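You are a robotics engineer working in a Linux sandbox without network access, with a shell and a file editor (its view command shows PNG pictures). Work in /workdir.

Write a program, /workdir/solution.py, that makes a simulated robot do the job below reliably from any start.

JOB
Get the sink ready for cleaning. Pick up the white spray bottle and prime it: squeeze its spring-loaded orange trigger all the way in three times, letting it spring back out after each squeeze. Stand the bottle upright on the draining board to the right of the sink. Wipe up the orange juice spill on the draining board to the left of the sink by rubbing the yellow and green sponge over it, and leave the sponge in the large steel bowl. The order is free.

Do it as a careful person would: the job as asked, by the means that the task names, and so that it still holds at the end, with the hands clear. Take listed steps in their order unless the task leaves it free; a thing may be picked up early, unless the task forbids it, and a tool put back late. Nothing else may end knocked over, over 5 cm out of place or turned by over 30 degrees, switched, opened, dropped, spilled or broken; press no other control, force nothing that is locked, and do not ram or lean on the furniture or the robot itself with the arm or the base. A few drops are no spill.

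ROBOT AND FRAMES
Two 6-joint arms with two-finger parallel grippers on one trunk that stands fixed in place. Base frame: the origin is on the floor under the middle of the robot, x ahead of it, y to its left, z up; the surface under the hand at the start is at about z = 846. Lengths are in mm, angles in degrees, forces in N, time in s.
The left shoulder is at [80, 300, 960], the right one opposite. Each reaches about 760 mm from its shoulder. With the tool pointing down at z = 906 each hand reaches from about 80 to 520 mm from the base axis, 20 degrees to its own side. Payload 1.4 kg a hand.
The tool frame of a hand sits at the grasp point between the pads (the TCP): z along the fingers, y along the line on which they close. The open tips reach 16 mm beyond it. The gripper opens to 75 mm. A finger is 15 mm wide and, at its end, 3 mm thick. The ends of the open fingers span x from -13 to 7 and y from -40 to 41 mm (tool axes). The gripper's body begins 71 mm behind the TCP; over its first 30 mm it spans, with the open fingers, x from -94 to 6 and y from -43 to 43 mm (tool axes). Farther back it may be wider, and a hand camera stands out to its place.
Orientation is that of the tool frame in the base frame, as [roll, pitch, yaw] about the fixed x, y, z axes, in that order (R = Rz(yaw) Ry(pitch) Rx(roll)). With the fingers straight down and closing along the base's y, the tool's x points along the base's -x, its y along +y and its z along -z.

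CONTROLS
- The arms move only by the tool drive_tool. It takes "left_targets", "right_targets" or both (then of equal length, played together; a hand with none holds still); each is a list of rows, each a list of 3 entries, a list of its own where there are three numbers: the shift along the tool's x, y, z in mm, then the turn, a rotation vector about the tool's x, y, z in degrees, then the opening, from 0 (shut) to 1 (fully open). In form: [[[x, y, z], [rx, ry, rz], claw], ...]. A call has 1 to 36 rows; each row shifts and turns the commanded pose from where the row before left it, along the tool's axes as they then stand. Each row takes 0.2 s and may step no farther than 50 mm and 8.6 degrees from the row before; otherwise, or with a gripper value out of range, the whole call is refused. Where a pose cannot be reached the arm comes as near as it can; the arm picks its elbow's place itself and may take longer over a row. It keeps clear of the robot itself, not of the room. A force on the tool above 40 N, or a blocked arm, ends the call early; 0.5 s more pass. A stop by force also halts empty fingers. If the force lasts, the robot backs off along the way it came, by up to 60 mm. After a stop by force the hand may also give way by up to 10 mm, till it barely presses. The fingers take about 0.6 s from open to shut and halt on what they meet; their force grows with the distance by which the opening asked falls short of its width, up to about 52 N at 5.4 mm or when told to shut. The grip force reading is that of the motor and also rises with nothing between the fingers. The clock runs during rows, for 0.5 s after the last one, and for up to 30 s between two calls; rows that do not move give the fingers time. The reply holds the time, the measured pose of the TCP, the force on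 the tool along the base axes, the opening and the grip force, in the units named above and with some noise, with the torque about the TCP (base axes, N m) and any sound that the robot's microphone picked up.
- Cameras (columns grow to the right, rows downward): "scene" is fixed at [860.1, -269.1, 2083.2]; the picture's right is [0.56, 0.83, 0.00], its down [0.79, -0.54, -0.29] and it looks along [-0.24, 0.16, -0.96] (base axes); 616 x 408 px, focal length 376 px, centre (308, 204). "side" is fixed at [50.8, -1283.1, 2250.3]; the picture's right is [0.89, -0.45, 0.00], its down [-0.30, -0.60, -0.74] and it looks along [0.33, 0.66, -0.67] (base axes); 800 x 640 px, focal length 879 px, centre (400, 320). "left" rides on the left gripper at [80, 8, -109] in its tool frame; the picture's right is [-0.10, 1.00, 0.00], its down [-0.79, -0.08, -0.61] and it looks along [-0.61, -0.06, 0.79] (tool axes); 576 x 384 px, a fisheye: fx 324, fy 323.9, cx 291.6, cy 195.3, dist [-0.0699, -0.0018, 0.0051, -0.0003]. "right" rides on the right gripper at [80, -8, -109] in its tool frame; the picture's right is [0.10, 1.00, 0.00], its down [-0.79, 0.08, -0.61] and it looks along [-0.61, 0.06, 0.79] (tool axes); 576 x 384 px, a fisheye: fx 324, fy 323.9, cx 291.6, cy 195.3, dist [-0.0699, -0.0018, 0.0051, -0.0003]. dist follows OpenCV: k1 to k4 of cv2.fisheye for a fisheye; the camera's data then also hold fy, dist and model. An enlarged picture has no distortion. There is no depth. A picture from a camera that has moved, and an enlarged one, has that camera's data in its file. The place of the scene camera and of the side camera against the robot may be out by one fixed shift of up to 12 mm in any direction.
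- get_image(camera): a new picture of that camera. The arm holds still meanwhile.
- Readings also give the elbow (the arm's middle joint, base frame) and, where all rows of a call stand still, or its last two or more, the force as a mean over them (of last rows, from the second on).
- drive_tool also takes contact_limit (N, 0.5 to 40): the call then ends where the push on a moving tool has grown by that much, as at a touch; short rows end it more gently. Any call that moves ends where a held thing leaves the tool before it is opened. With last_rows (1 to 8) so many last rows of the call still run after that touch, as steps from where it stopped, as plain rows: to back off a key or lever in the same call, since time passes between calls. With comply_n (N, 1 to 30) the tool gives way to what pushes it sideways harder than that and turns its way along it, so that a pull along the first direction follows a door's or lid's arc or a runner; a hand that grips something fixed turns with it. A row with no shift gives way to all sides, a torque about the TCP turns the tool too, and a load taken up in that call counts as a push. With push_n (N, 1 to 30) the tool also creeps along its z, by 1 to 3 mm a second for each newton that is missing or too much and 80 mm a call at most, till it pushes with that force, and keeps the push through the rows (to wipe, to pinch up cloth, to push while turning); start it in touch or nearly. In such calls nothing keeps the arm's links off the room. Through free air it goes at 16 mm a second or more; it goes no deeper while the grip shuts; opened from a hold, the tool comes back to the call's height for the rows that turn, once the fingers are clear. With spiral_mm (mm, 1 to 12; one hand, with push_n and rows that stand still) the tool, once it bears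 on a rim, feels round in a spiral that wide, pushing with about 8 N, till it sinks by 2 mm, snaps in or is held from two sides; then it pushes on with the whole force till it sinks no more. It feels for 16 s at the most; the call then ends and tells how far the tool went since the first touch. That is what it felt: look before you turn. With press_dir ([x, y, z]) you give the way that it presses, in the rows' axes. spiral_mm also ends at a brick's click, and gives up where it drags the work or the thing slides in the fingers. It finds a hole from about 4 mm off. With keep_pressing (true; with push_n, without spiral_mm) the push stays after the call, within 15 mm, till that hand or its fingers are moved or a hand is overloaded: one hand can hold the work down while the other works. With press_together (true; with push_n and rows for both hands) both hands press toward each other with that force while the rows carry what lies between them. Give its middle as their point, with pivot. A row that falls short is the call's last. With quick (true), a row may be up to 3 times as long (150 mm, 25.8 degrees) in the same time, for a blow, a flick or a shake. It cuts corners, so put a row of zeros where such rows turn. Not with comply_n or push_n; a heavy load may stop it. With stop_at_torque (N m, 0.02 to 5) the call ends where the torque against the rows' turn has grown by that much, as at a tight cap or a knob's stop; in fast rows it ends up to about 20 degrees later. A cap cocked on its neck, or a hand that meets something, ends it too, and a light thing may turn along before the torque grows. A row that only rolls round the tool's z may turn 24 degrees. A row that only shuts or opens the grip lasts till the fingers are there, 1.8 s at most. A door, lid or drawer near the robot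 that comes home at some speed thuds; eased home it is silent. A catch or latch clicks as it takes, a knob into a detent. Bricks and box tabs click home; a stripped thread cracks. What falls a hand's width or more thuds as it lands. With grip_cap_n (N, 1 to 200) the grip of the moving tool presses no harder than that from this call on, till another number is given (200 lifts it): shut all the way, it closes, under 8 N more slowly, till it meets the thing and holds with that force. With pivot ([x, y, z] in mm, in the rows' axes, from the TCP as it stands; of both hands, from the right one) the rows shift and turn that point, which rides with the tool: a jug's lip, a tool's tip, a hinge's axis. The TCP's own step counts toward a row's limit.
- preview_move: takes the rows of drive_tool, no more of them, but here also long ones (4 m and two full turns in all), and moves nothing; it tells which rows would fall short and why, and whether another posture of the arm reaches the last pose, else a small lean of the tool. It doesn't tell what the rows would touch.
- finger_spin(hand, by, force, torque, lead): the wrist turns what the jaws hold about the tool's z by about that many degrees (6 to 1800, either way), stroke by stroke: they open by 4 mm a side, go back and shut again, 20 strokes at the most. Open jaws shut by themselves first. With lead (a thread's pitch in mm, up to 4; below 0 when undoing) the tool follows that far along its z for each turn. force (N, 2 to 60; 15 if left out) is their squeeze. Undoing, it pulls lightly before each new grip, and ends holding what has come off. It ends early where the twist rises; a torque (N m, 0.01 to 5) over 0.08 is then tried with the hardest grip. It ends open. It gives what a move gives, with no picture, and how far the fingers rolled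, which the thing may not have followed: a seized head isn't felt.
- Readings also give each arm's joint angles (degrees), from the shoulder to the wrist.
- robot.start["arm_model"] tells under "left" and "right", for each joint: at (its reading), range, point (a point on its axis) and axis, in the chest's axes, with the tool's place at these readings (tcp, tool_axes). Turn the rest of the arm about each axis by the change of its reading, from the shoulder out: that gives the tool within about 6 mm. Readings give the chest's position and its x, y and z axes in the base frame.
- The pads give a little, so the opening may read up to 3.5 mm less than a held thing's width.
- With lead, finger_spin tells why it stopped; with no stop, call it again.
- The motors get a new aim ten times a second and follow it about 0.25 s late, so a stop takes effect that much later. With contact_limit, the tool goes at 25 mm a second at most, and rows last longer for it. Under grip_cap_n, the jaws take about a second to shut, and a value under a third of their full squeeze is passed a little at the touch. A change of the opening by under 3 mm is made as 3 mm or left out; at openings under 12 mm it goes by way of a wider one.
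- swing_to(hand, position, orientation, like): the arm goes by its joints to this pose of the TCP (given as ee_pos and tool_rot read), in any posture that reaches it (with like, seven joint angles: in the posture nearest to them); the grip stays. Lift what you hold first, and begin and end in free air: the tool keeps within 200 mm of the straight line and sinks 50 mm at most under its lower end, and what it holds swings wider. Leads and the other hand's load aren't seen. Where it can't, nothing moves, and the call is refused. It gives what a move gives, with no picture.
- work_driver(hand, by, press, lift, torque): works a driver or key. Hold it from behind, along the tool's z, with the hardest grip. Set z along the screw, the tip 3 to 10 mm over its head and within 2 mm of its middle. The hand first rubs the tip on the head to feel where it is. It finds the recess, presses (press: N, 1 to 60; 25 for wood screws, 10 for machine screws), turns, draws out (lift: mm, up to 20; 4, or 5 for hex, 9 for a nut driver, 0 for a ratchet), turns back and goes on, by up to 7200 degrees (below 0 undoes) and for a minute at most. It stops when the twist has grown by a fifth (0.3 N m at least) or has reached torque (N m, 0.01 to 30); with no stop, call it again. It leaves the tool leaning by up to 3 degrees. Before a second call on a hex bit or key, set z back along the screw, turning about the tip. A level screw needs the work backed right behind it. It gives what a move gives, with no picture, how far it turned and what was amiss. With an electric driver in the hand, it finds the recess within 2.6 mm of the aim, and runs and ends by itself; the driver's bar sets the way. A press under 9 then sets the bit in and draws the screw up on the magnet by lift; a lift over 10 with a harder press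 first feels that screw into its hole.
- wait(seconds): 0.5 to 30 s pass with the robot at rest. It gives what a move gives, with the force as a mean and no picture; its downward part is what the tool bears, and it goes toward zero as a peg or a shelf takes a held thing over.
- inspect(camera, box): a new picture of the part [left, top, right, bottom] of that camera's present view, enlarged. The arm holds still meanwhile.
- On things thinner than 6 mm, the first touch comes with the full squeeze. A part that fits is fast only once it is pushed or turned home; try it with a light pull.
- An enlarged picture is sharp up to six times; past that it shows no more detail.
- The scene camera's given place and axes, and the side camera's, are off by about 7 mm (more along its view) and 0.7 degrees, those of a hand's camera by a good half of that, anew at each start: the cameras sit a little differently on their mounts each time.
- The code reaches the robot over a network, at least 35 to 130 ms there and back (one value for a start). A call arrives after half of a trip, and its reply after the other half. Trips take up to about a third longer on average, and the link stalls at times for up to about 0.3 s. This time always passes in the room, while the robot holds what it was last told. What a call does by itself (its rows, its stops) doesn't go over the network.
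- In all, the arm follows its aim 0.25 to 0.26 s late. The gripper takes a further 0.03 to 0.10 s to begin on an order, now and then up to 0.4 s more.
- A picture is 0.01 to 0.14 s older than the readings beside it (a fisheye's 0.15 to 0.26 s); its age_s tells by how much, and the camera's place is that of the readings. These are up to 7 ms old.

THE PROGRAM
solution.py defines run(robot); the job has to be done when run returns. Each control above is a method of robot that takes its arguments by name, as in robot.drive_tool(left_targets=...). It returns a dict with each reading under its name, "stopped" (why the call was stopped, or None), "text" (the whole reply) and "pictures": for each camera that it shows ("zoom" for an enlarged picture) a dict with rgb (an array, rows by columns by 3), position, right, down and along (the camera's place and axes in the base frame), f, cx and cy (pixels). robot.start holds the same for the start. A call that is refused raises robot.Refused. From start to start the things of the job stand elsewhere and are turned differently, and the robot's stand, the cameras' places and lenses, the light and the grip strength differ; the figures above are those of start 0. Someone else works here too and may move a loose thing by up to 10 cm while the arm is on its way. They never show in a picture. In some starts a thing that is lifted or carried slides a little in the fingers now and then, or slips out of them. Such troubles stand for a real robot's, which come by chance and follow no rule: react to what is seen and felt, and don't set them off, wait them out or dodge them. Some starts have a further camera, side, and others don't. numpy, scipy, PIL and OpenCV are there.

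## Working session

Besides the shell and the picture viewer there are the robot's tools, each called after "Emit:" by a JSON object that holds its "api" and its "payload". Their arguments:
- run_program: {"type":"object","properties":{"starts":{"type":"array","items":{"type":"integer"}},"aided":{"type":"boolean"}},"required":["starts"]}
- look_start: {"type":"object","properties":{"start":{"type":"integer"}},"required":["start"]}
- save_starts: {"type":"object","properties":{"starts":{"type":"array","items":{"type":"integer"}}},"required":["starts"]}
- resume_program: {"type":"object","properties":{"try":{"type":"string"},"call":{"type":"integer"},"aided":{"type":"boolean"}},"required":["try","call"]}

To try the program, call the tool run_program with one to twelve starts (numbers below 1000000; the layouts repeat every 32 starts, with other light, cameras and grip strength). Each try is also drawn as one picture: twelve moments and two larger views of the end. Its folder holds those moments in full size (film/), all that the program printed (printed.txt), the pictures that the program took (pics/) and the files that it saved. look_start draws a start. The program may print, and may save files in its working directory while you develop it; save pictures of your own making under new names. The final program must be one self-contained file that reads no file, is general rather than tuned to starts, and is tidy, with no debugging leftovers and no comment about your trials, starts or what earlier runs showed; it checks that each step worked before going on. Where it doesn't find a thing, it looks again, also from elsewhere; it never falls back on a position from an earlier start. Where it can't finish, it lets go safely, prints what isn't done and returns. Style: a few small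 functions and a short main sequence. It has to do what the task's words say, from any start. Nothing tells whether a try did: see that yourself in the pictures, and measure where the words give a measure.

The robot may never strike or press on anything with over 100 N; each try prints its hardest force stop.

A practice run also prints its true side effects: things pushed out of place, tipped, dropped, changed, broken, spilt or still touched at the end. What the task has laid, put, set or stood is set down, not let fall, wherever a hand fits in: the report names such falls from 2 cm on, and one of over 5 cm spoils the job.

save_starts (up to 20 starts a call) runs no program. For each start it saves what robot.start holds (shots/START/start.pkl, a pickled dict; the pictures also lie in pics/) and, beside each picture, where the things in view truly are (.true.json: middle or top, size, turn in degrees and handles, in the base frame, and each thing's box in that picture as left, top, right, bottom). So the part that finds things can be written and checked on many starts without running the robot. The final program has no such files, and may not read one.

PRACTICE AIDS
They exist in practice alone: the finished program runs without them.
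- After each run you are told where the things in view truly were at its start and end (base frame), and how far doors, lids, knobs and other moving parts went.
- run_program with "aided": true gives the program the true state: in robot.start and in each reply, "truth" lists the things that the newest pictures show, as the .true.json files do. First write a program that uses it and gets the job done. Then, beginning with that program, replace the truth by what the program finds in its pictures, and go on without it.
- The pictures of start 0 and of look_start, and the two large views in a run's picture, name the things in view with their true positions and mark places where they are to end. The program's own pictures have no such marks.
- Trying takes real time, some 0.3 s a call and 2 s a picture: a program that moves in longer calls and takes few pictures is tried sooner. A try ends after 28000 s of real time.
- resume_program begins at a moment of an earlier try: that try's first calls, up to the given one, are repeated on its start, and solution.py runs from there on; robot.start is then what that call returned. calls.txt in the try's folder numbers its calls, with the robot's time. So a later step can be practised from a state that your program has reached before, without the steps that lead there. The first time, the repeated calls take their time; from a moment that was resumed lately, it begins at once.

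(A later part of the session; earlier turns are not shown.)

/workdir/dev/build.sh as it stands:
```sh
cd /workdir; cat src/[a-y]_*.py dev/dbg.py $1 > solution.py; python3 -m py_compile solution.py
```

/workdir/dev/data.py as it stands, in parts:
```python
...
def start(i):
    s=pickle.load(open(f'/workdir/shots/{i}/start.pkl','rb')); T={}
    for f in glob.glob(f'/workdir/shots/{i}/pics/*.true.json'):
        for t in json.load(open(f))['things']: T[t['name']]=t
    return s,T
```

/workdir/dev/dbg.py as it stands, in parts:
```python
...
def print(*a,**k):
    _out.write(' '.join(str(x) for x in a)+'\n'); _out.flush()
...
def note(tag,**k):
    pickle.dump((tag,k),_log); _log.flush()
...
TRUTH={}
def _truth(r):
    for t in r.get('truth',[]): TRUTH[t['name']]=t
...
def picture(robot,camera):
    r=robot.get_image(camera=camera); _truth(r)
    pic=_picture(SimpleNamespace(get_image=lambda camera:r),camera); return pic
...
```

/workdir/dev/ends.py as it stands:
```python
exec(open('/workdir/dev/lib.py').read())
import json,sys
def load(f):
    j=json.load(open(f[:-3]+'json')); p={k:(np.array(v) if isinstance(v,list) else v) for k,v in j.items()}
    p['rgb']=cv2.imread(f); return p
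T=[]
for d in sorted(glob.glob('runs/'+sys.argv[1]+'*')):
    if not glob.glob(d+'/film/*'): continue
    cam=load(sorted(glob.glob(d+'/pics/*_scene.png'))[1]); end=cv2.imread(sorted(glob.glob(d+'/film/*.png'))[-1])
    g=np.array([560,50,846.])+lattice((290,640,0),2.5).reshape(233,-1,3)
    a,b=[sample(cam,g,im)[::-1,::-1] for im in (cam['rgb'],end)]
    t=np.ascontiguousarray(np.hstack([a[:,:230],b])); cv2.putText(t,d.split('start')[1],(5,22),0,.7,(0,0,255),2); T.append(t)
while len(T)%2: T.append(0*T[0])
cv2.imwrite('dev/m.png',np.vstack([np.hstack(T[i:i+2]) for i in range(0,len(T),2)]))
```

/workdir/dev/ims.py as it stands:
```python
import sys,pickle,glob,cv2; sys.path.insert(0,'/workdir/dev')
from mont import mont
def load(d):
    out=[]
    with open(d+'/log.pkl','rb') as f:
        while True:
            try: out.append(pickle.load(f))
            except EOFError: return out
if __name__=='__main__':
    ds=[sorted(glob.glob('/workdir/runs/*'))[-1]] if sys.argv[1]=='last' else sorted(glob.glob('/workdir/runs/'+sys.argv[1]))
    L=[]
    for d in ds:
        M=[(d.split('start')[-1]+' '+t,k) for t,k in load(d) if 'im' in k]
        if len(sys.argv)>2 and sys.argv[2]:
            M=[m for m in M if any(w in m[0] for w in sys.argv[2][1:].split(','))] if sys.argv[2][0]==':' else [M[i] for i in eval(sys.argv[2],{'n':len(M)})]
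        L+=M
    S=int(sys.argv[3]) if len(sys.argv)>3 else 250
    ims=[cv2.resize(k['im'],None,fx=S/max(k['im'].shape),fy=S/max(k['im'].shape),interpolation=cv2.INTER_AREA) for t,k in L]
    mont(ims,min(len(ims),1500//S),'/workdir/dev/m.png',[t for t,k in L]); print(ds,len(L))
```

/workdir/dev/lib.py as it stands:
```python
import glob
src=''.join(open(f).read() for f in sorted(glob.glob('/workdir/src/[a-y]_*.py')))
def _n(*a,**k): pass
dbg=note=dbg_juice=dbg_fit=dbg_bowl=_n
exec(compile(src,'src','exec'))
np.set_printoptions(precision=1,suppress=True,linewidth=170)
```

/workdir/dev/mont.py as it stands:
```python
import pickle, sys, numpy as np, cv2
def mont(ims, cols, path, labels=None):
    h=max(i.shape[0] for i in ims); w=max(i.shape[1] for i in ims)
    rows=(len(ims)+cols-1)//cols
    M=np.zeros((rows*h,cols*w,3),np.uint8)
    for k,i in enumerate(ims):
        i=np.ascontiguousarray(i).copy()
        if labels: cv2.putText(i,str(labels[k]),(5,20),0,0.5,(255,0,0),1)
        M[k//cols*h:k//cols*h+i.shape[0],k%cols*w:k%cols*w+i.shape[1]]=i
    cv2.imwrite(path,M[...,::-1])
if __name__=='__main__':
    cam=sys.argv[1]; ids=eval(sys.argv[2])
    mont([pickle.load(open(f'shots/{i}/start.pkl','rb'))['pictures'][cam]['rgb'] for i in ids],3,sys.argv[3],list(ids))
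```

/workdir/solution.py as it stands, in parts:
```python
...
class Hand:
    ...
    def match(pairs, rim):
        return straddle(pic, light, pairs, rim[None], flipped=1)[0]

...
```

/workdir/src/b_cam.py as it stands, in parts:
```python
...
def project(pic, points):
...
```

```bash
cd /workdir && cat runs/037_start1124/calls.txt | awk '{printf "%s:%s%s ",$1,$2,substr($4,1,1)}' | cut -c1-1800; echo; python3 dev/ends.py 037; cp dev/m.png dev/m2.png
```

```text
1:2.1d 2:2.9d 3:3.0g 4:5.9d 5:6.7d 6:6.8g 7:7.7g 8:7.8g 9:11.2d 10:12.0d 11:12.1g 12:19.7d 13:22.4d 14:23.2d 15:23.3g 16:39.9d 17:43.0d 18:44.2d 19:45.0d 20:45.1g 21:52.9d 22:53.7d 23:54.5d 24:54.6g 25:58.7d 26:59.5d 27:59.6g 28:63.2d 29:64.0d 30:64.1g 31:67.5d 32:68.3d 33:72.7d 34:74.2d 35:77.8d 36:78.6d 37:81.6d 38:82.4d 39:83.8d 40:85.2d 41:86.3d 42:89.4d 43:91.7d 44:92.5d 45:92.6g 46:113.1d 47:115.8d 48:116.8d 49:117.6d 50:117.7g 51:124.5d 52:125.3d 53:126.2d 54:126.2g 55:129.9d 56:130.7d 57:131.5d 58:131.6g 59:135.2d 60:136.0d 61:136.1g 62:139.1d 63:139.8d 64:144.5d 65:145.5d 66:148.3d 67:150.1d 68:150.9d 69:151.9d 70:152.7d 71:154.6d 72:156.0d 73:157.4d 74:158.4d 75:161.3d 76:164.2d 77:165.0d 78:165.2g 79:173.1d 80:175.3d 81:176.2d 82:176.3g 83:197.7d 84:200.0d 85:201.0d 86:201.8d 87:201.9g 88:207.9d 89:208.8d 90:209.6d 91:209.7g 92:213.4d 93:214.2d 94:214.3g 95:217.4d 96:218.2d 97:219.0d 98:219.1g 99:221.9d 100:222.7d 101:227.1d 102:228.2d 103:230.2d 104:231.9d 105:232.7d 106:233.7d 107:234.5d 108:235.8d 109:239.2d 110:240.2d 111:241.6d 112:242.6d 113:244.0d 114:245.0d 115:247.7d 116:250.0d 117:250.8d 118:250.9g 119:267.1d 120:269.3d 121:270.4d 122:271.2d 123:271.3g 124:276.5d 125:277.3d 126:278.1d 127:278.2g 128:281.3d 129:282.1d 130:282.9d 131:283.1g 132:286.7d 133:287.5d 134:288.3d 135:288.4g 136:291.5d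 137:292.3d 138:296.9d 139:297.9d 140:300.4d 141:301.2d 142:302.3d 143:303.1d 144:305.0d 145:306.2d 146:307.6d 147:308.6d 148:311.5d 149:314.2d 150:315.0d 151:315.1g 152:322.0d 153:324.3d 154:325.1d 155:325.2g 156:341.9d 157:344.2d 158:345.2d 159:346.0d 160:346.1g 161:352.1d 162:352.9d 163:353.7d 164:353.8g 165:357.6d 166:358.4d 167:358.5g 168:362.4d 169:363.2d 170:364.0d 171:364.1g 172:367.0d 173:367.8d 174:372.2d 175:373.8d 176:375.8d 177:377.0d 178:380.2d 179
```

View /workdir/runs/037_start1124/film.png

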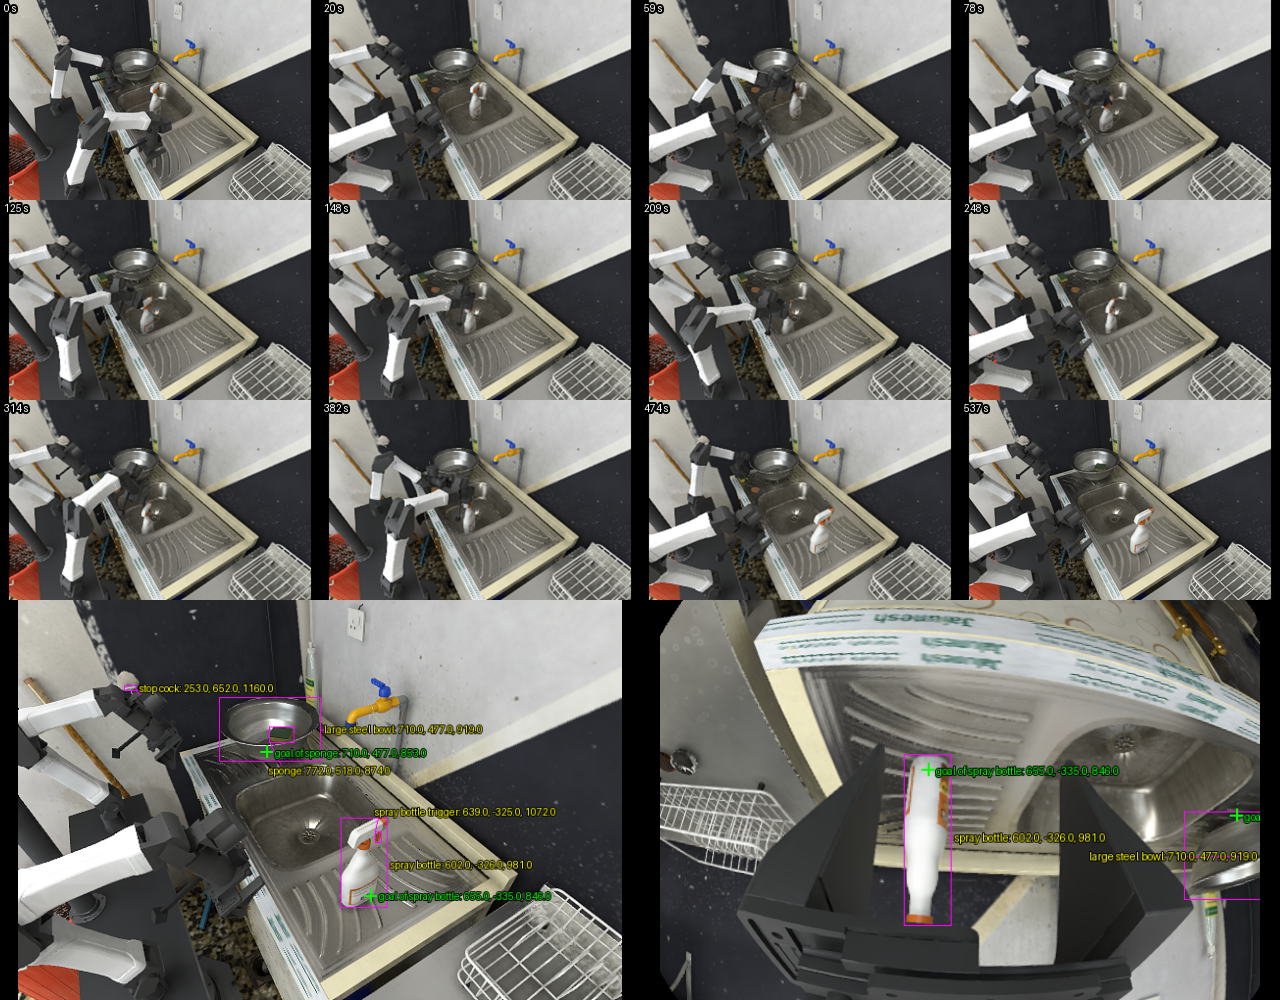

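View /workdir/dev/m2.png

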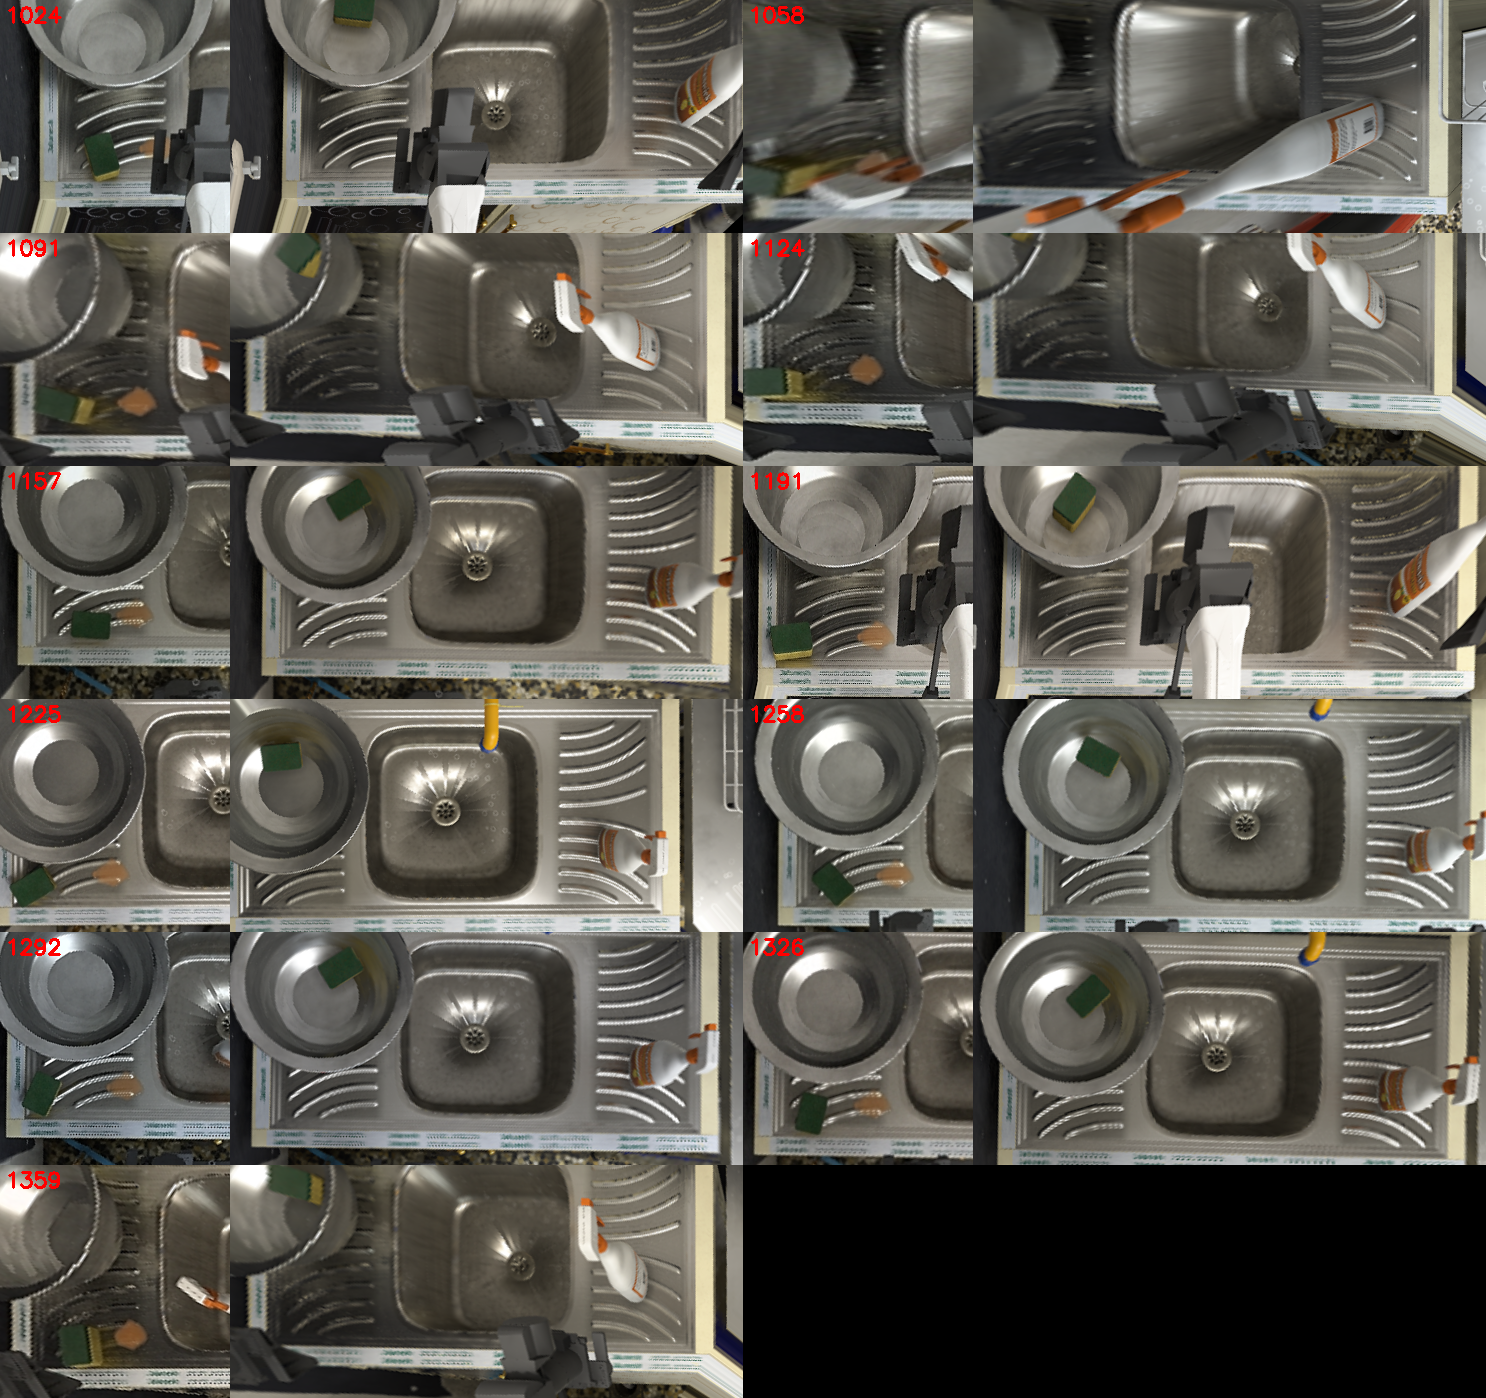

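```bash
cd /workdir && sh dev/build.sh
```

```text
(no output)
```

Emit:
{"api": "run_program", "payload": {"starts": [1124], "aided": true}}

```text
start 1124: the program ran to its end; ended at 309 s after 175 calls; force stops 0; side effects: none; picture: runs/038_start1124/film.png
truly, at the start (base frame, mm): spray bottle middle [692.0, 110.0, 832.0], turned -159.0 degrees; spray bottle trigger middle [726.0, 123.0, 922.0], turned to -0.0 degrees (shut 0.0, open 20.0); right draining board top [655.0, -335.0, 846.0], turned -90.0 degrees; sponge middle [435.0, 556.0, 863.0]; large steel bowl middle [710.0, 477.0, 919.0], turned 0.0 degrees; black cupboard door middle [371.0, 331.0, 473.0], turned to 0.0 degrees (shut 0.0, open 92.0); white cupboard door middle [371.0, -211.0, 473.0], turned to 0.0 degrees (shut 0.0, open 110.0)
truly, at the end (base frame, mm): spray bottle middle [594.0, -329.0, 981.0], turned -179.0 degrees; spray bottle trigger middle [631.0, -329.0, 1072.0], turned to -0.0 degrees (shut 0.0, open 20.0); right draining board top [655.0, -335.0, 846.0], turned -90.0 degrees; sponge middle [772.0, 513.0, 873.0]; large steel bowl middle [710.0, 477.0, 919.0], turned 0.0 degrees; stop cock middle [253.0, 652.0, 1160.0], turned to 90.0 degrees (shut 0.0, open 90.0)
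truly, parts that move: spray bottle trigger turns from 0 (shut) to 20 (open) degrees: -0 at the start, -0 to 20 on the way, -0 at the end; black cupboard door turns from 0 (shut) to 92 (open) degrees: 0 at the start, 0 to 0 on the way, 0 at the end; white cupboard door turns from 0 (shut) to 110 (open) degrees: 0 at the start, 0 to 0 on the way, 0 at the end; stop cock turns from 0 (shut) to 90 (open) degrees: 90 at the start, 90 to 90 on the way, 90 at the end; tap lever turns from 0 (shut) to 90 (open) degrees: 0 at the start, 0 to 0 on the way, 0 at the end
```

```bash
cd /workdir && cp dev/final_036.py solution.py; grep -E '^sink' runs/038*/dbg.txt | cut -c1-70; grep -nE -B4 -A3 'blocked' runs/038*/dbg.txt | cut -c1-420 | head -24; grep -E '^plan|^sight right|^lifted|^over|^stood|^Trying' runs/038*/dbg.txt | cut -c1-140 | head -40
```

```text
sink [674.   52.  846.6] [655.0, -335.0, 846.0] lens [1.  0.7 0.2] [-1
plan left (-12, 22) 18.0 24.833673528154122
plan left (-12, 22) 18.0 23.34908679245052
over [577.2  -9.9 975.5] bottle [[567.0, -6.0, 867.0], -165.0, 4] sponge [435.0, 556.0, 863.0] [850.0, 876.0, 850.0, 850.0] bowl [[710.0, 47
stood [571.5  -7.4 937.2] bottle [[560.0, -1.0, 833.0], -164.0, 5] sponge [435.0, 556.0, 863.0] [850.0, 876.0, 850.0, 850.0] bowl [[710.0, 4
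plan right (0, 30) 36.0 57.40242644542964
sight right score 657 [559.9  23.  936.8] yaw 16.3 in tool [-10.7  17.2 125.7] truth [556.0, 10.0, 832.0] -163.0 0
plan right (0, 30) 36.0 53.8075430543133
sight right score 448 [557.6  22.7 933. ] yaw 16.9 in tool [22.1 -1.  95.2] truth [556.0, 10.0, 832.0] -163.0 0
sight right score 478 [560.9  19.9 929.3] yaw 15.5 in tool [23.6 -4.9 57.5] truth [556.0, 10.0, 832.0] -163.0 0
sight right score 526 [558.4  19.7 927.3] yaw 16.2 in tool [33.5  0.1 16.2] truth [556.0, 10.0, 832.0] -163.0 0
lifted [ 564.   -54.1 1013.3] bottle [[555.0, -65.0, 878.0], -144.0, 2] sponge [435.0, 556.0, 863.0] [850.0, 876.0, 850.0, 850.0] bowl [[710
over [ 592.2 -329.7 1144.4] bottle [[588.0, -329.0, 1010.0], -179.0, 2] sponge [435.0, 556.0, 863.0] [850.0, 876.0, 850.0, 850.0] bowl [[710
stood [ 599.4 -329.9 1112.8] bottle [[593.0, -329.0, 982.0], -179.0, 0] sponge [435.0, 556.0, 863.0] [850.0, 876.0, 850.0, 850.0] bowl [[710
```

```bash
cd /workdir && cat > dev/x_state.py <<'P'
def run(robot):
    print(robot.start['text'])
    for cam in ('right','left','scene'):
        r=robot.get_image(camera=cam); _truth(r)
    print(TRUTH.get('spray bottle'),TRUTH.get('spray bottle trigger'))
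    note('z',im=picture(robot,'right')['rgb'][::-1,::-1]); note('z',im=picture(robot,'left')['rgb'][::-1,::-1])
    p=np.array(robot.start['right_ee_pos'])+[-60,-40,-30]
    for cam in ('side','scene'):
        try: pic=picture(robot,cam)
        except Exception as e: continue
        u,v=project(pic,p); k=260*pic['f']/np.linalg.norm(p-pic['position'])
        r=robot.inspect(camera=cam,box=[int(u-k),int(v-k),int(u+k),int(v+k)]); note('z',im=r['pictures']['zoom']['rgb'])
P
sh dev/build.sh dev/x_state.py
```

```text
(no output)
```

Emit:
{"api": "resume_program", "payload": {"try": "037_start1124", "call": 66, "aided": true}}

```text
start 1124: the program ran to its end; ended at 150 s after 9 calls; force stops 0; side effects: spray is still touched; sponge was laid on the spill, not wiped over it; picture: runs/039_start1124/film.png
truly, at the start (base frame, mm): spray bottle middle [692.0, 110.0, 832.0], turned -159.0 degrees; spray bottle trigger middle [726.0, 123.0, 922.0], turned to -0.0 degrees (shut 0.0, open 20.0); right draining board top [655.0, -335.0, 846.0], turned -90.0 degrees; sponge middle [435.0, 556.0, 863.0]; large steel bowl middle [710.0, 477.0, 919.0], turned 0.0 degrees; black cupboard door middle [371.0, 331.0, 473.0], turned to 0.0 degrees (shut 0.0, open 92.0); white cupboard door middle [371.0, -211.0, 473.0], turned to 0.0 degrees (shut 0.0, open 110.0)
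truly, at the end (base frame, mm): spray bottle middle [561.0, -56.0, 857.0], turned -143.0 degrees; spray bottle trigger middle [591.0, -37.0, 947.0], turned to -0.0 degrees (shut 0.0, open 20.0); right draining board top [655.0, -335.0, 846.0], turned -90.0 degrees; sponge middle [435.0, 556.0, 863.0]; large steel bowl middle [710.0, 477.0, 919.0], turned 0.0 degrees; stop cock middle [253.0, 652.0, 1160.0], turned to 90.0 degrees (shut 0.0, open 90.0)
truly, parts that move: spray bottle trigger turns from 0 (shut) to 20 (open) degrees: -0 at the start, -0 to -0 on the way, -0 at the end; black cupboard door turns from 0 (shut) to 92 (open) degrees: 0 at the start, 0 to 0 on the way, 0 at the end; white cupboard door turns from 0 (shut) to 110 (open) degrees: 0 at the start, 0 to 0 on the way, 0 at the end; stop cock turns from 0 (shut) to 90 (open) degrees: 90 at the start, 90 to 90 on the way, 90 at the end; tap lever turns from 0 (shut) to 90 (open) degrees: 0 at the start, 0 to 0 on the way, 0 at the end
```

```bash
cd /workdir && cp dev/final_036.py solution.py; cut -c1-400 runs/039*/dbg.txt; python3 dev/ims.py '039*' ':z' 600
```

```text
time: 148.3
left_ee_pos: [283.1, 300.3, 1041.1]
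left_tool_rot: [179.9, 30.5, 179.9]
left_ft_force: [0.7, 0.3, 1.0]
left_ft_torque: [-0.03, -0.11, 0.03]
left_gripper_width: 74.6
left_gripper_force: 0.0
left_joint angles: [0.0, -27.4, 0.0, 113.6, 63.3, 90.0, -0.1]
left_elbow: [-40.9, 300.0, 1194.0]
right_ee_pos: [564.4, -52.5, 981.7]
right_tool_rot: [-179.6, 60.1, -143.8]
right_ft_force: [12.0, 6.8, -5.9]
right_ft_torque: [-0.01, 0.01, -0.15]
right_gripper_width: 24.0
right_gripper_force: 48.8
right_joint angles: [23.5, 25.3, 0.0, 91.8, 3.4, 79.4, -6.4]
right_elbow: [182.0, -246.9, 1199.0]
right joints allow a turn about the tool's z of: [120.0, -110.0]
chest position: [0.1, 0.2, 960.2]
chest axes: [[1.0, 0.0, -0.0001], [0.0, 1.0, 0.0], [0.0001, 0.0, 1.0]]
{'name': 'spray bottle', 'centre': [561.0, -56.0, 857.0], 'size': [111.0, 58.0, 270.0], 'yaw': -143.0, 'tilt': 2, 'foot_top_z': [720.0, 993.0]} {'name': 'spray bottle trigger', 'centre': [591.0, -37.0, 947.0], 'handles': [[596.0, -33.0, 942.0]], 'moves': 'turns', 'axis': [-0.6, 0.8, 0.03], 'pivot': [588.0, -40.0, 970.0], 'now': -0.0, 'shut_open': [0.0, 20.0]}
['/workdir/runs/039_start1124'] 4
```

View /workdir/dev/m.png

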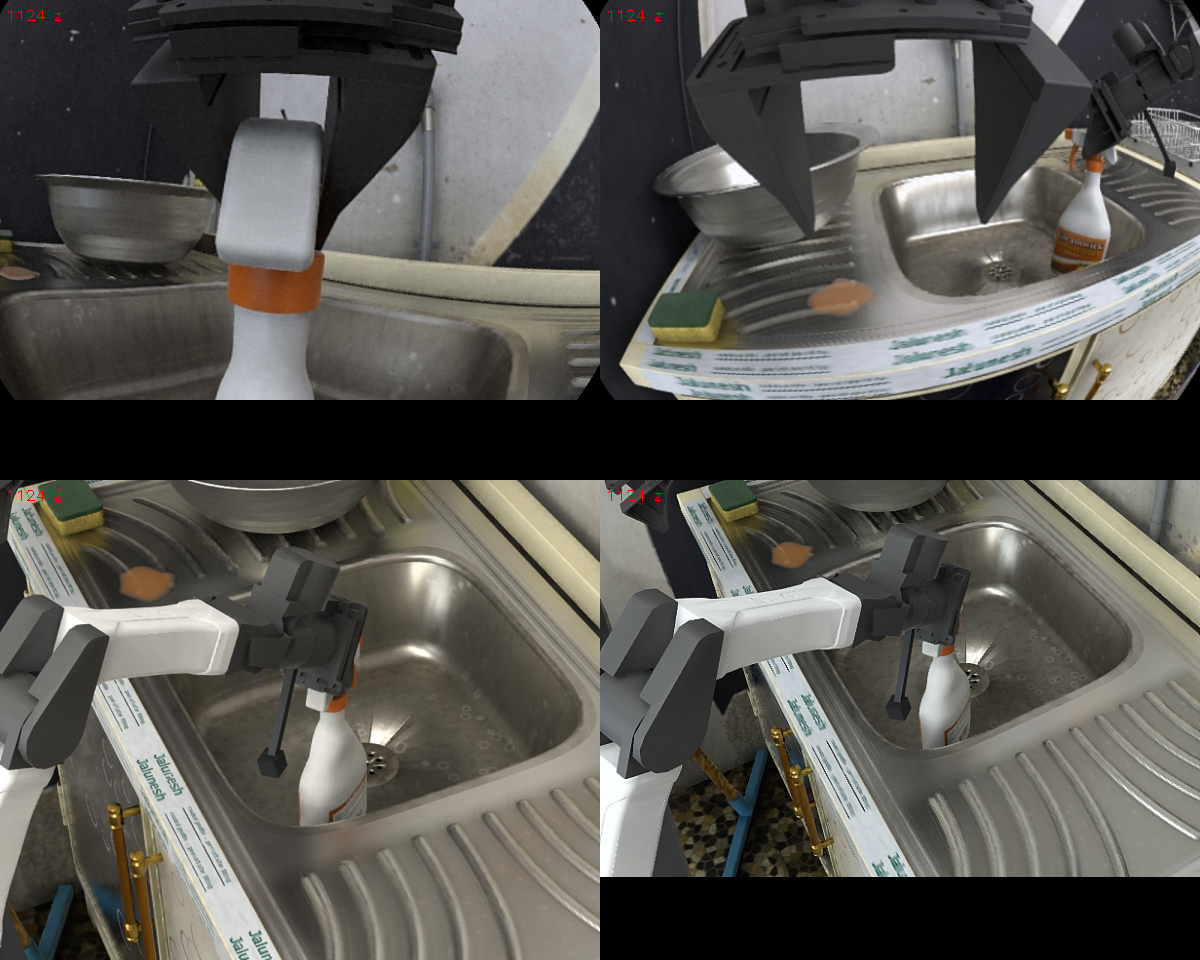

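```bash
cd /workdir && sh dev/build.sh dev/x_state.py; grep -l blocked runs/*/dbg.txt runs/*/printed.txt; grep -h -B1 "the arm was blocked" runs/0[0-2]*/dbg.txt | cut -c1-330 | head -12; grep -B7 '^lifted' runs/038*/dbg.txt | cut -c1-200
```

```text
runs/008_start10/dbg.txt
runs/009_start10/dbg.txt
runs/015_start4/dbg.txt
runs/015_start7/dbg.txt
runs/015_start8/dbg.txt
runs/016_start8/dbg.txt
runs/017_start8/dbg.txt
runs/015_start4/printed.txt
runs/015_start7/printed.txt
runs/015_start8/printed.txt
runs/016_start8/printed.txt
runs/037_start1124/printed.txt
  r t57.0 n1 p[590.2   8.3 969.2] e[39.7 31.2  0.8] lag[19.6 12.6 90. ] [ -0.4 -14.3  -2.9] w23.9 g48.2 f[ -0.6   0.4 -11.9]  
  r t58.3 n1 p[581.3   1.6 947.3] e[39.9 35.5  1.6] lag[0. 0. 0.] [0. 0. 0.] w23.7 g47.1 f[-1.5 -0.2 -1.3]  ['stops so far: 1', 'stopped in row 1 (right hand): the arm was blocked; the commanded pose is now the measured one']
TROUBLE the right hand was stopped: stopped in row 1 (right hand): the arm was blocked; the commanded pose is now the measured one
--
    dq [ 0.  -2.9  0.   8.  -7.1  0.2  0. ]
  r t22.0 n1 p[ 516.3 -378.8  862.5] e[-6.6 80.2  1.7] lag[0. 0. 0.] [0. 0. 0.] w0.0 g0.1 f[-0.9  0.6  4.5]  ['stops so far: 2, the hardest at 40 N', 'stopped in row 1 (right hand): the arm was blocked (hand on something outside); the commanded pose is now the measured one']
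the right hand was stopped: stopped in row 1 (right hand): the arm was blocked (hand on something outside); the commanded pose is now the measured one
--
    dq [ -0.5  11.2   0.   -6.7 -19.8  -1.7   2.6]
  r t38.3 n1 p[ 783.3 -392.2  873.9] e[-6.3 14.8 92.3] lag[0. 0. 0.] [0. 0. 0.] w0.0 g0.1 f[-0.4 -0.6  0.7]  ['stops so far: 3, the hardest at 40 N', 'stopped in row 1 (right hand): the arm was blocked (hand on something outside); the commanded pose is now the measured one']
the right hand was stopped: stopped in row 1 (right hand): the arm was blocked (hand on something outside); the commanded pose is now the measured one
--
  r t125.0 n2 p[560.8  20.3 964.4] e[15.6 29.6  0.1] lag[ 1.4 -1.6 -3.9] [-0.3  0.7 -0.3] w75.0 g0.0 f[-5.  -2.1 -0.1]  
sight right score 526 [558.4  19.7 927.3] yaw 16.2 in tool [33.5  0.1 16.2] truth [556.0, 10.0, 832.0] -163.0 0
  r t129.1 n1 p[560.1  20.4 963.6] e[16.  30.  -0.1] lag[-0.3 -1.9 -5.1] [ 0.1  0.3 -0.2] w75.0 g0.0 f[2.  2.6 1.1]  
  r t133.6 n2 p[560.9  20.1 963.7] e[16.1 29.9  0.3] lag[-1.1 -1.6 -5.2] [-0.   0.4 -0.6] w24.5 g13.6 f[0.6 1.  1. ] {'grip_cap_n': 12} 
  r t134.6 n2 p[560.6  21.3 963.3] e[16.6 29.9  1. ] lag[-0.8 -2.8 -4.8] [-0.5  0.4 -1.3] w24.0 g49.4 f[-0.1  0.7  2. ] {'grip_cap_n': 200} 
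  r t137.0 n9 p[564.2 -55.1 974.1] e[35.4 30.8 -0.5] lag[16.2 11.5 80.9] [  0.  -13.2  -2.4] w24.0 g49.5 f[11.1  6.  -7. ]  
  r t138.4 n3 p[ 564.   -54.1 1013.3] e[35.5 30.5 -0.5] lag[13.2  9.  83. ] [ -0.1 -13.   -2.3] w24.0 g49.5 f[ -6.4  -2.4 -13.4]  
lifted [ 564.   -54.1 1013.3] bottle [[555.0, -65.0, 878.0], -144.0, 2] sponge [435.0, 556.0, 863.0] [850.0, 876.0, 850.0, 850.0] bowl [[710.0, 477.0, 919.0], 0]
```

Emit:
{"api": "resume_program", "payload": {"try": "037_start1124", "call": 67, "aided": true}}

```text
start 1124: the program ran to its end; ended at 152 s after 9 calls; force stops 0; side effects: spray is still touched; sponge was laid on the spill, not wiped over it; picture: runs/040_start1124/film.png
truly, at the start (base frame, mm): spray bottle middle [692.0, 110.0, 832.0], turned -159.0 degrees; spray bottle trigger middle [726.0, 123.0, 922.0], turned to -0.0 degrees (shut 0.0, open 20.0); right draining board top [655.0, -335.0, 846.0], turned -90.0 degrees; sponge middle [435.0, 556.0, 863.0]; large steel bowl middle [710.0, 477.0, 919.0], turned 0.0 degrees; black cupboard door middle [371.0, 331.0, 473.0], turned to 0.0 degrees (shut 0.0, open 92.0); white cupboard door middle [371.0, -211.0, 473.0], turned to 0.0 degrees (shut 0.0, open 110.0)
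truly, at the end (base frame, mm): spray bottle middle [537.0, -69.0, 853.0], turned -144.0 degrees; spray bottle trigger middle [573.0, -47.0, 941.0], turned to -0.0 degrees (shut 0.0, open 20.0); right draining board top [655.0, -335.0, 846.0], turned -90.0 degrees; sponge middle [435.0, 556.0, 863.0]; large steel bowl middle [710.0, 477.0, 919.0], turned 0.0 degrees; stop cock middle [253.0, 652.0, 1160.0], turned to 90.0 degrees (shut 0.0, open 90.0)
truly, parts that move: spray bottle trigger turns from 0 (shut) to 20 (open) degrees: -0 at the start, -0 to -0 on the way, -0 at the end; black cupboard door turns from 0 (shut) to 92 (open) degrees: 0 at the start, 0 to 0 on the way, 0 at the end; white cupboard door turns from 0 (shut) to 110 (open) degrees: 0 at the start, 0 to 0 on the way, 0 at the end; stop cock turns from 0 (shut) to 90 (open) degrees: 90 at the start, 90 to 90 on the way, 90 at the end
```

```bash
cd /workdir && cp dev/final_036.py solution.py; grep -vE '^left|^chest' runs/040*/dbg.txt | cut -c1-500
```

```text
time: 150.1
right_ee_pos: [547.8, -60.5, 972.6]
right_tool_rot: [177.6, 51.9, -146.5]
right_ft_force: [0.8, 0.4, -4.2]
right_ft_torque: [0.19, -0.3, -0.01]
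right_gripper_width: 24.0
right_gripper_force: 49.2
right_joint angles: [23.5, 26.0, 0.0, 87.1, 15.7, 79.7, -6.3]
right_elbow: [185.0, -245.9, 1197.0]
right joints allow a turn about the tool's z of: [120.0, -110.0]
stops so far: 1
stopped in row 3 (right hand): the arm was blocked; the commanded pose is now the measured one
{'name': 'spray bottle', 'centre': [537.0, -69.0, 853.0], 'size': [111.0, 58.0, 270.0], 'yaw': -144.0, 'tilt': 4, 'foot_top_z': [714.0, 992.0]} {'name': 'spray bottle trigger', 'centre': [573.0, -47.0, 941.0], 'handles': [[578.0, -43.0, 935.0]], 'moves': 'turns', 'axis': [-0.59, 0.81, 0.04], 'pivot': [571.0, -49.0, 964.0], 'now': -0.0, 'shut_open': [0.0, 20.0]}
```

```bash
cd /workdir && cat > dev/x_lift.py <<'P'
def run(robot):
    p=np.radians(17); up=np.array([-np.cos(p),0,-np.sin(p)])
    for n,d in ((12,41),(4,-41),(8,41),(4,-41),(5,41),(4,-41),(4,41),(4,-41),(3,41),(4,-41),(2,41),(4,-41),(1,41)):
        r=robot.drive_tool(right_targets=[[(up*d/n).tolist(),[0,0,0],0]]*n)
        print('TEST',n,d,r['time'],r['right_ee_pos'],r['right_tool_rot'],r['right_joint angles'],r['right_ft_force'],r['stopped'])
        if r['stopped']: break
P
sh dev/build.sh dev/x_lift.py
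```

```text
(no output)
```

Emit:
{"api": "resume_program", "payload": {"try": "037_start1124", "call": 66}}

```text
start 1124: the program ran to its end; ended at 152 s after 1 calls; force stops 0; side effects: spray is still touched; sponge was laid on the spill, not wiped over it; picture: runs/041_start1124/film.png
truly, at the start (base frame, mm): spray bottle middle [692.0, 110.0, 832.0], turned -159.0 degrees; spray bottle trigger middle [726.0, 123.0, 922.0], turned to -0.0 degrees (shut 0.0, open 20.0); right draining board top [655.0, -335.0, 846.0], turned -90.0 degrees; sponge middle [435.0, 556.0, 863.0]; large steel bowl middle [710.0, 477.0, 919.0], turned 0.0 degrees; black cupboard door middle [371.0, 331.0, 473.0], turned to 0.0 degrees (shut 0.0, open 92.0); white cupboard door middle [371.0, -211.0, 473.0], turned to 0.0 degrees (shut 0.0, open 110.0)
truly, at the end (base frame, mm): spray bottle middle [538.0, -68.0, 852.0], turned -144.0 degrees; spray bottle trigger middle [575.0, -46.0, 939.0], turned to -0.0 degrees (shut 0.0, open 20.0); right draining board top [655.0, -335.0, 846.0], turned -90.0 degrees; sponge middle [435.0, 556.0, 863.0]; large steel bowl middle [710.0, 477.0, 919.0], turned 0.0 degrees; stop cock middle [253.0, 652.0, 1160.0], turned to 90.0 degrees (shut 0.0, open 90.0)
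truly, parts that move: spray bottle trigger turns from 0 (shut) to 20 (open) degrees: -0 at the start, -0 to -0 on the way, -0 at the end; black cupboard door turns from 0 (shut) to 92 (open) degrees: 0 at the start, 0 to 0 on the way, 0 at the end; white cupboard door turns from 0 (shut) to 110 (open) degrees: 0 at the start, 0 to 0 on the way, 0 at the end; stop cock turns from 0 (shut) to 90 (open) degrees: 90 at the start, 90 to 90 on the way, 90 at the end
```

```bash
cd /workdir && cp dev/final_036.py solution.py; cut -c1-260 runs/041*/dbg.txt; python3 - <<'P'
import glob,re,numpy as np
R=[]
for f in sorted(glob.glob('runs/02[2-9]*/dbg.txt')+glob.glob('runs/03[0-8]*/dbg.txt')):
    best=(0,)
    for l in open(f):
        m=re.match(r'  (\w) t\S+ n(\d+) p\[.*?\] e\[(.*?)\] lag\[(.*?)\] \[(.*?)\]',l)
        if m:
            lag=np.linalg.norm(np.array(m[4].split(),float)); e=np.array(m[3].split(),float); a=np.array(m[5].split(),float)
            best=max(best,(round(lag),m[1],round(e[1]),round(abs(a[1]),1),f[5:-8]))
    R.append(best)
print(sorted(R)[::-1][:16],len(R))
P
```

```text
TEST 12 41 151.8 [550.0, -58.8, 971.2] [177.5, 51.6, -146.4] [23.6, 26.8, 0.0, 86.1, 16.3, 79.7, -6.3] [1.6, 0.1, -6.0] stopped in row 12 (right hand): the arm was blocked; the commanded pose is now the measured one
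[(105, 'r', 33, np.float64(16.7), '022_start41'), (89, 'r', 32, np.float64(14.3), '026_start29'), (86, 'r', 31, np.float64(12.8), '022_start25'), (86, 'r', 23, np.float64(14.4), '022_start19'), (85, 'r', 31, np.float64(14.3), '028_start136'), (85, 'r', 31, np.float64(13.9), '030_start155'), (85, 'r', 30, np.float64(13.0), '038_start1124'), (83, 'r', 31, np.float64(13.9), '027_start101'), (82, 'r', 31, np.float64(14.0), '025_start27'), (81, 'r', 36, np.float64(13.2), '030_start153'), (80, 'r', 31, np.float64(13.5), '027_start109'), (79, 'r', 32, np.float64(13.8), '027_start108'), (79, 'r', 30, np.float64(13.4), '025_start39'), (78, 'r', 36, np.float64(13.7), '025_start18'), (78, 'r', 36, np.float64(12.2), '035_start148'), (77, 'r', 30, np.float64(13.1), '028_start147')] 73
```

```bash
cd /workdir && python3 - <<'P'
import glob,re,numpy as np
for f in ('022_start41','026_start29','022_start19','028_start136'):
    print(f); k=0
    for l in open(f'runs/{f}/dbg.txt'):
        m=re.match(r'  (\w) t\S+ n(\d+) p\[.*?\] e\[(.*?)\] lag\[(.*?)\] \[(.*?)\]',l)
        if m and np.linalg.norm(np.array(m[4].split(),float))>70 and k<4: print(l[:260].rstrip()); k+=1
P
grep -h -B2 "the arm was blocked;" runs/008*/dbg.txt runs/009*/dbg.txt runs/01[5-7]*/dbg.txt | cut -c1-230
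```

```text
022_start41
  r t199.8 n9 p[ 505.7   -4.4 1025.7] e[35.9 29.3  0.5] lag[13.1  7.5 80.4] [ -0.4 -13.4  -1.1] w23.7 g59.3 f[ 9.1  6.9 -5.6]
  r t244.2 n1 p[ 507.1  -17.5 1003.7] e[34.  32.6  0.2] lag[ 11.7  20.6 102.4] [  1.5 -16.7  -0.8] w23.9 g59.1 f[ 1.4  0.7 -4.5]
  r t250.5 n2 p[473.3 -45.1 889.6] e[33.9 41.3  0.4] lag[29.4 33.7 64. ] [  2.1 -11.3  -0.4] w75.0 g0.0 f[-2.5 -0.7  0.1] {'grip_cap_n': 200}
  r t295.9 n6 p[ 506.2   -3.3 1013.3] e[35.6 36.1  0. ] lag[12.2  8.1 81.7] [  0.2 -13.5  -0.6] w23.9 g54.0 f[ -1.2  -1.6 -13.4]
026_start29
  r t215.9 n15 p[ 539.2  -50.2 1008. ] e[35.9 32.1  0.8] lag[18.4  8.1 86.8] [ -0.9 -14.3  -3.3] w23.7 g58.6 f[ -5.7  -1.2 -12.4]
022_start19
  r t64.5 n11 p[ 550.3  -57.1 1021.6] e[35.6 23.1 -0.3] lag[11.9  9.5 84.3] [ -0.3 -14.4  -2.5] w24.0 g53.9 f[ 8.6  2.6 -5.9]
  r t108.9 n20 p[ 581.  -332.4 1142.7] e[-0.9 22.1 -0.9] lag[ 8.7  1.8 76.8] [  0.4 -13.7  -0.3] w24.0 g53.3 f[ -8.4   1.2 -12.8]
028_start136
  r t162.3 n17 p[ 539.6   -6.4 1017.9] e[35.9 31.1 -0.4] lag[13.4 11.4 83.4] [ -0.3 -14.3  -1.1] w23.9 g51.4 f[ 6.4  3.3 -6.5]
  r t210.7 n20 p[ 571.3 -279.8 1134.1] e[-0.4 30.9 -0.4] lag[11.  -0.4 76. ] [  0.4 -13.9   0.8] w23.9 g51.0 f[ -5.3   0.  -13.2]
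  r t56.1 n2 p[589.9   6.5 966.1] e[39.4 31.5  0.6] lag[21.  14.  83.6] [ -0.3 -13.5  -2.5] w23.9 g48.1 f[ 4.   2.9 -8.3]  
  r t57.0 n1 p[590.2   8.3 969.2] e[39.7 31.2  0.8] lag[19.6 12.6 90. ] [ -0.4 -14.3  -2.9] w23.9 g48.2 f[ -0.6   0.4 -11.9]  
  r t58.3 n1 p[581.3   1.6 947.3] e[39.9 35.5  1.6] lag[0. 0. 0.] [0. 0. 0.] w23.7 g47.1 f[-1.5 -0.2 -1.3]  ['stops so far: 1', 'stopped in row 1 (right hand): the arm was blocked; the commanded pose is now the measured one']
TROUBLE the right hand was stopped: stopped in row 1 (right hand): the arm was blocked; the commanded pose is now the measured one
--
  r t156.7 n2 p[627.2  71.9 967.5] e[25.4 22.4  0.1] lag[ 1.2  0.  13.8] [ 0.2 -1.4  0.1] w24.1 g14.8 f[-1.  -0.6  0.6] {'grip_cap_n': 12} 
  r t157.7 n2 p[626.8  72.8 967.7] e[25.5 22.4  0.6] lag[ 1.6 -0.9 13.6] [ 0.1 -1.3 -0.3] w23.8 g50.1 f[ 4.3  1.8 -0.4] {'grip_cap_n': 200} 
  r t161.7 n14 p[ 538.7  -53.3 1001.1] e[35.5 27.3  0.9] lag[0. 0. 0.] [0. 0. 0.] w23.4 g48.8 f[ 1.8  1.4 -3.2]  ['stops so far: 1', 'stopped in row 14 (right hand): the arm was blocked; the commanded pose is now the measured one'
TROUBLE the right hand was stopped in row 14 (right hand): the arm was blocked; the commanded pose is now the measured one
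--
  l t163.6 n2 p[ 280.3  300.1 1039.9] e[ 0.2 59.8  0. ] lag[0. 0. 0.] [0. 0. 0.] w74.9 g0.0 f[-0.4  1.   0.2] {'grip_cap_n': 200} ['stops so far: 1']
  r t164.4 n1 p[ 538.8  -53.4 1000.8] e[35.5 27.3  0.9] lag[-0.1  0.1  0.3] [0. 0. 0.] w23.8 g50.3 f[ 2.5  0.7 -3.7]  ['stops so far: 1']
  r t167.3 n9 p[539.5 -53.7 984.1] e[35.4 27.4  0.9] lag[0. 0. 0.] [0. 0. 0.] w23.4 g48.4 f[ 2.4  1.4 -3.8]  ['stops so far: 2', 'stopped in row 9 (right hand): the arm was blocked; the commanded pose is now the measured one']
--
  r t119.2 n2 p[501.1  78.9 948.8] e[77.1 35.5 -1.4] lag[-5.  -0.1  9.3] [ 0.5 -0.5  1.6] w25.1 g13.1 f[ 0.7  1.  -0.1] {'grip_cap_n': 12} 
  r t120.7 n2 p[504.3  77.8 949.5] e[75.9 35.4 -2.4] lag[-8.2  1.   8.6] [ 1.7 -0.5  2.6] w24.0 g58.5 f[4.4 2.4 0.4] {'grip_cap_n': 200} 
  r t125.0 n16 p[474.3  -8.7 995.2] e[34.2 41.2 -2. ] lag[0. 0. 0.] [0. 0. 0.] w23.5 g55.3 f[ 1.6  1.3 -5. ]  ['stops so far: 1', 'stopped in row 16 (right hand): the arm was blocked; the commanded pose is now the measured one']
TROUBLE the right hand was stopped in row 16 (right hand): the arm was blocked; the commanded pose is now the measured one
--
  l t126.8 n2 p[ 280.1  299.3 1038.8] e[-0.5 60.3 -0.5] lag[0. 0. 0.] [0. 0. 0.] w75.1 g0.1 f[ 0.  -0.8  0.9] {'grip_cap_n': 200} ['stops so far: 1']
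  r t127.5 n1 p[474.4  -8.9 994.8] e[34.1 41.3 -2.1] lag[-0.1  0.2  0.4] [ 0.1 -0.1  0.1] w24.0 g57.4 f[ 1.2  2.2 -3.4]  ['stops so far: 1']
  r t130.2 n8 p[474.4 -12.5 973.1] e[32.8 42.  -3.2] lag[0. 0. 0.] [0. 0. 0.] w24.0 g57.6 f[ 0.8  1.9 -5.5]  ['stops so far: 2', 'stopped in row 8 (right hand): the arm was blocked; the commanded pose is now the measured one']
--
  r t125.0 n2 p[566.   78.5 949.8] e[84.6 21.8 -0.1] lag[-0.6  1.6 -1.5] [-0.3  0.3  0.1] w24.0 g12.6 f[-4.5 -2.   0.1] {'grip_cap_n': 12} 
  r t125.9 n2 p[566.1  78.5 949.8] e[84.4 21.8  0.1] lag[-0.7  1.6 -1.5] [-0.2  0.3 -0. ] w23.8 g50.9 f[-4.8 -1.9 -0.6] {'grip_cap_n': 200} 
  r t130.6 n18 p[531.5  16.6 988.3] e[35.7 28.7 -0.5] lag[0. 0. 0.] [0. 0. 0.] w23.6 g49.4 f[ 3.   2.1 -2.9]  ['stops so far: 1', 'stopped in row 18 (right hand): the arm was blocked; the commanded pose is now the measured one']
TROUBLE the right hand was stopped in row 18 (right hand): the arm was blocked; the commanded pose is now the measured one
--
  l t132.4 n2 p[ 281.5  299.3 1039.9] e[-0.7 58.7 -0.3] lag[0. 0. 0.] [0. 0. 0.] w74.8 g0.0 f[-0.3  0.   0.2] {'grip_cap_n': 200} ['stops so far: 1']
  r t133.2 n1 p[531.4  16.5 987.8] e[35.7 28.8 -0.5] lag[0.1 0.1 0.5] [ 0.  -0.1  0. ] w23.8 g50.9 f[ 3.   1.1 -3.2]  ['stops so far: 1']
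  r t135.8 n8 p[530.2  16.6 967.7] e[35.5 29.4 -0.6] lag[0. 0. 0.] [0. 0. 0.] w23.6 g49.2 f[ 2.   1.4 -3.2]  ['stops so far: 2', 'stopped in row 8 (right hand): the arm was blocked; the commanded pose is now the measured one']
--
  r t140.2 n4 p[ 541.     1.4 1080.3] e[36.  22.7 -0.4] lag[ 7.9  4.6 92.2] [ -0.2 -14.9  -0.9] w23.8 g50.4 f[ -6.1  -4.2 -14.2]  
up60 ok
  r t142.8 n8 p[ 531.    -4.9 1004. ] e[35.9 27.6 -0.5] lag[0. 0. 0.] [0. 0. 0.] w23.6 g49.5 f[ 1.9  0.8 -3.7]  ['stops so far: 1', 'stopped in row 8 (right hand): the arm was blocked; the commanded pose is now the measured one']
down60 BLOCKED
  r t143.8 n2 p[ 531.    -5.  1003.8] e[35.9 27.6 -0.5] lag[0.  0.1 0.2] [0. 0. 0.] w23.8 g50.5 f[ 2.8  1.4 -3.4]  ['stops so far: 1']
  r t146.2 n7 p[529.   -6.7 997.6] e[35.9 27.6  0.3] lag[0. 0. 0.] [0. 0. 0.] w23.6 g49.1 f[ 1.8  1.6 -3.8]  ['stops so far: 2', 'stopped in row 7 (right hand): the arm was blocked; the commanded pose is now the measured one']
again
  r t148.1 n4 p[526.9  -7.5 996.2] e[36.  27.9  0.6] lag[0. 0. 0.] [0. 0. 0.] w23.0 g46.7 f[ 1.4  1.6 -5.4]  ['stops so far: 3', 'stopped in row 4 (right hand): the arm was blocked; the commanded pose is now the measured one']
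small BLOCKED
  r t149.1 n2 p[527.1  -7.6 996. ] e[36.  27.9  0.6] lag[-0.2  0.1  0.2] [0. 0. 0.] w23.8 g50.5 f[ 1.   0.7 -4.7]  ['stops so far: 3']
  r t151.7 n8 p[526.6  -8.1 991.4] e[36.2 28.3  0.7] lag[0. 0. 0.] [0. 0. 0.] w24.0 g51.3 f[ 2.1  0.1 -5.7]  ['stops so far: 4', 'stopped in row 8 (right hand): the arm was blocked; the commanded pose is now the measured one']
again
  r t155.2 n12 p[527.4  -7.6 973.5] e[36.2 28.2  0.6] lag[0. 0. 0.] [0. 0. 0.] w23.8 g50.6 f[-0.4 -0.5 -5.1]  ['stops so far: 5', 'stopped in row 12 (right hand): the arm was blocked; the commanded pose is now the measured one']
--
waited [ 541.9    3.9 1053.5]
   q [31.1 20.8  0.  87.7  4.  85.4 -2.4] [0.08, -0.12, 0.01]
  r t152.1 n3 p[ 531.9   -4.  1003.9] e[36.  28.9 -0.5] lag[0. 0. 0.] [0. 0. 0.] w23.8 g50.0 f[ 3.7  0.8 -2.8]  ['stops so far: 1', 'stopped in row 3 (right hand): the arm was blocked; the commanded pose is now the measured one']
```

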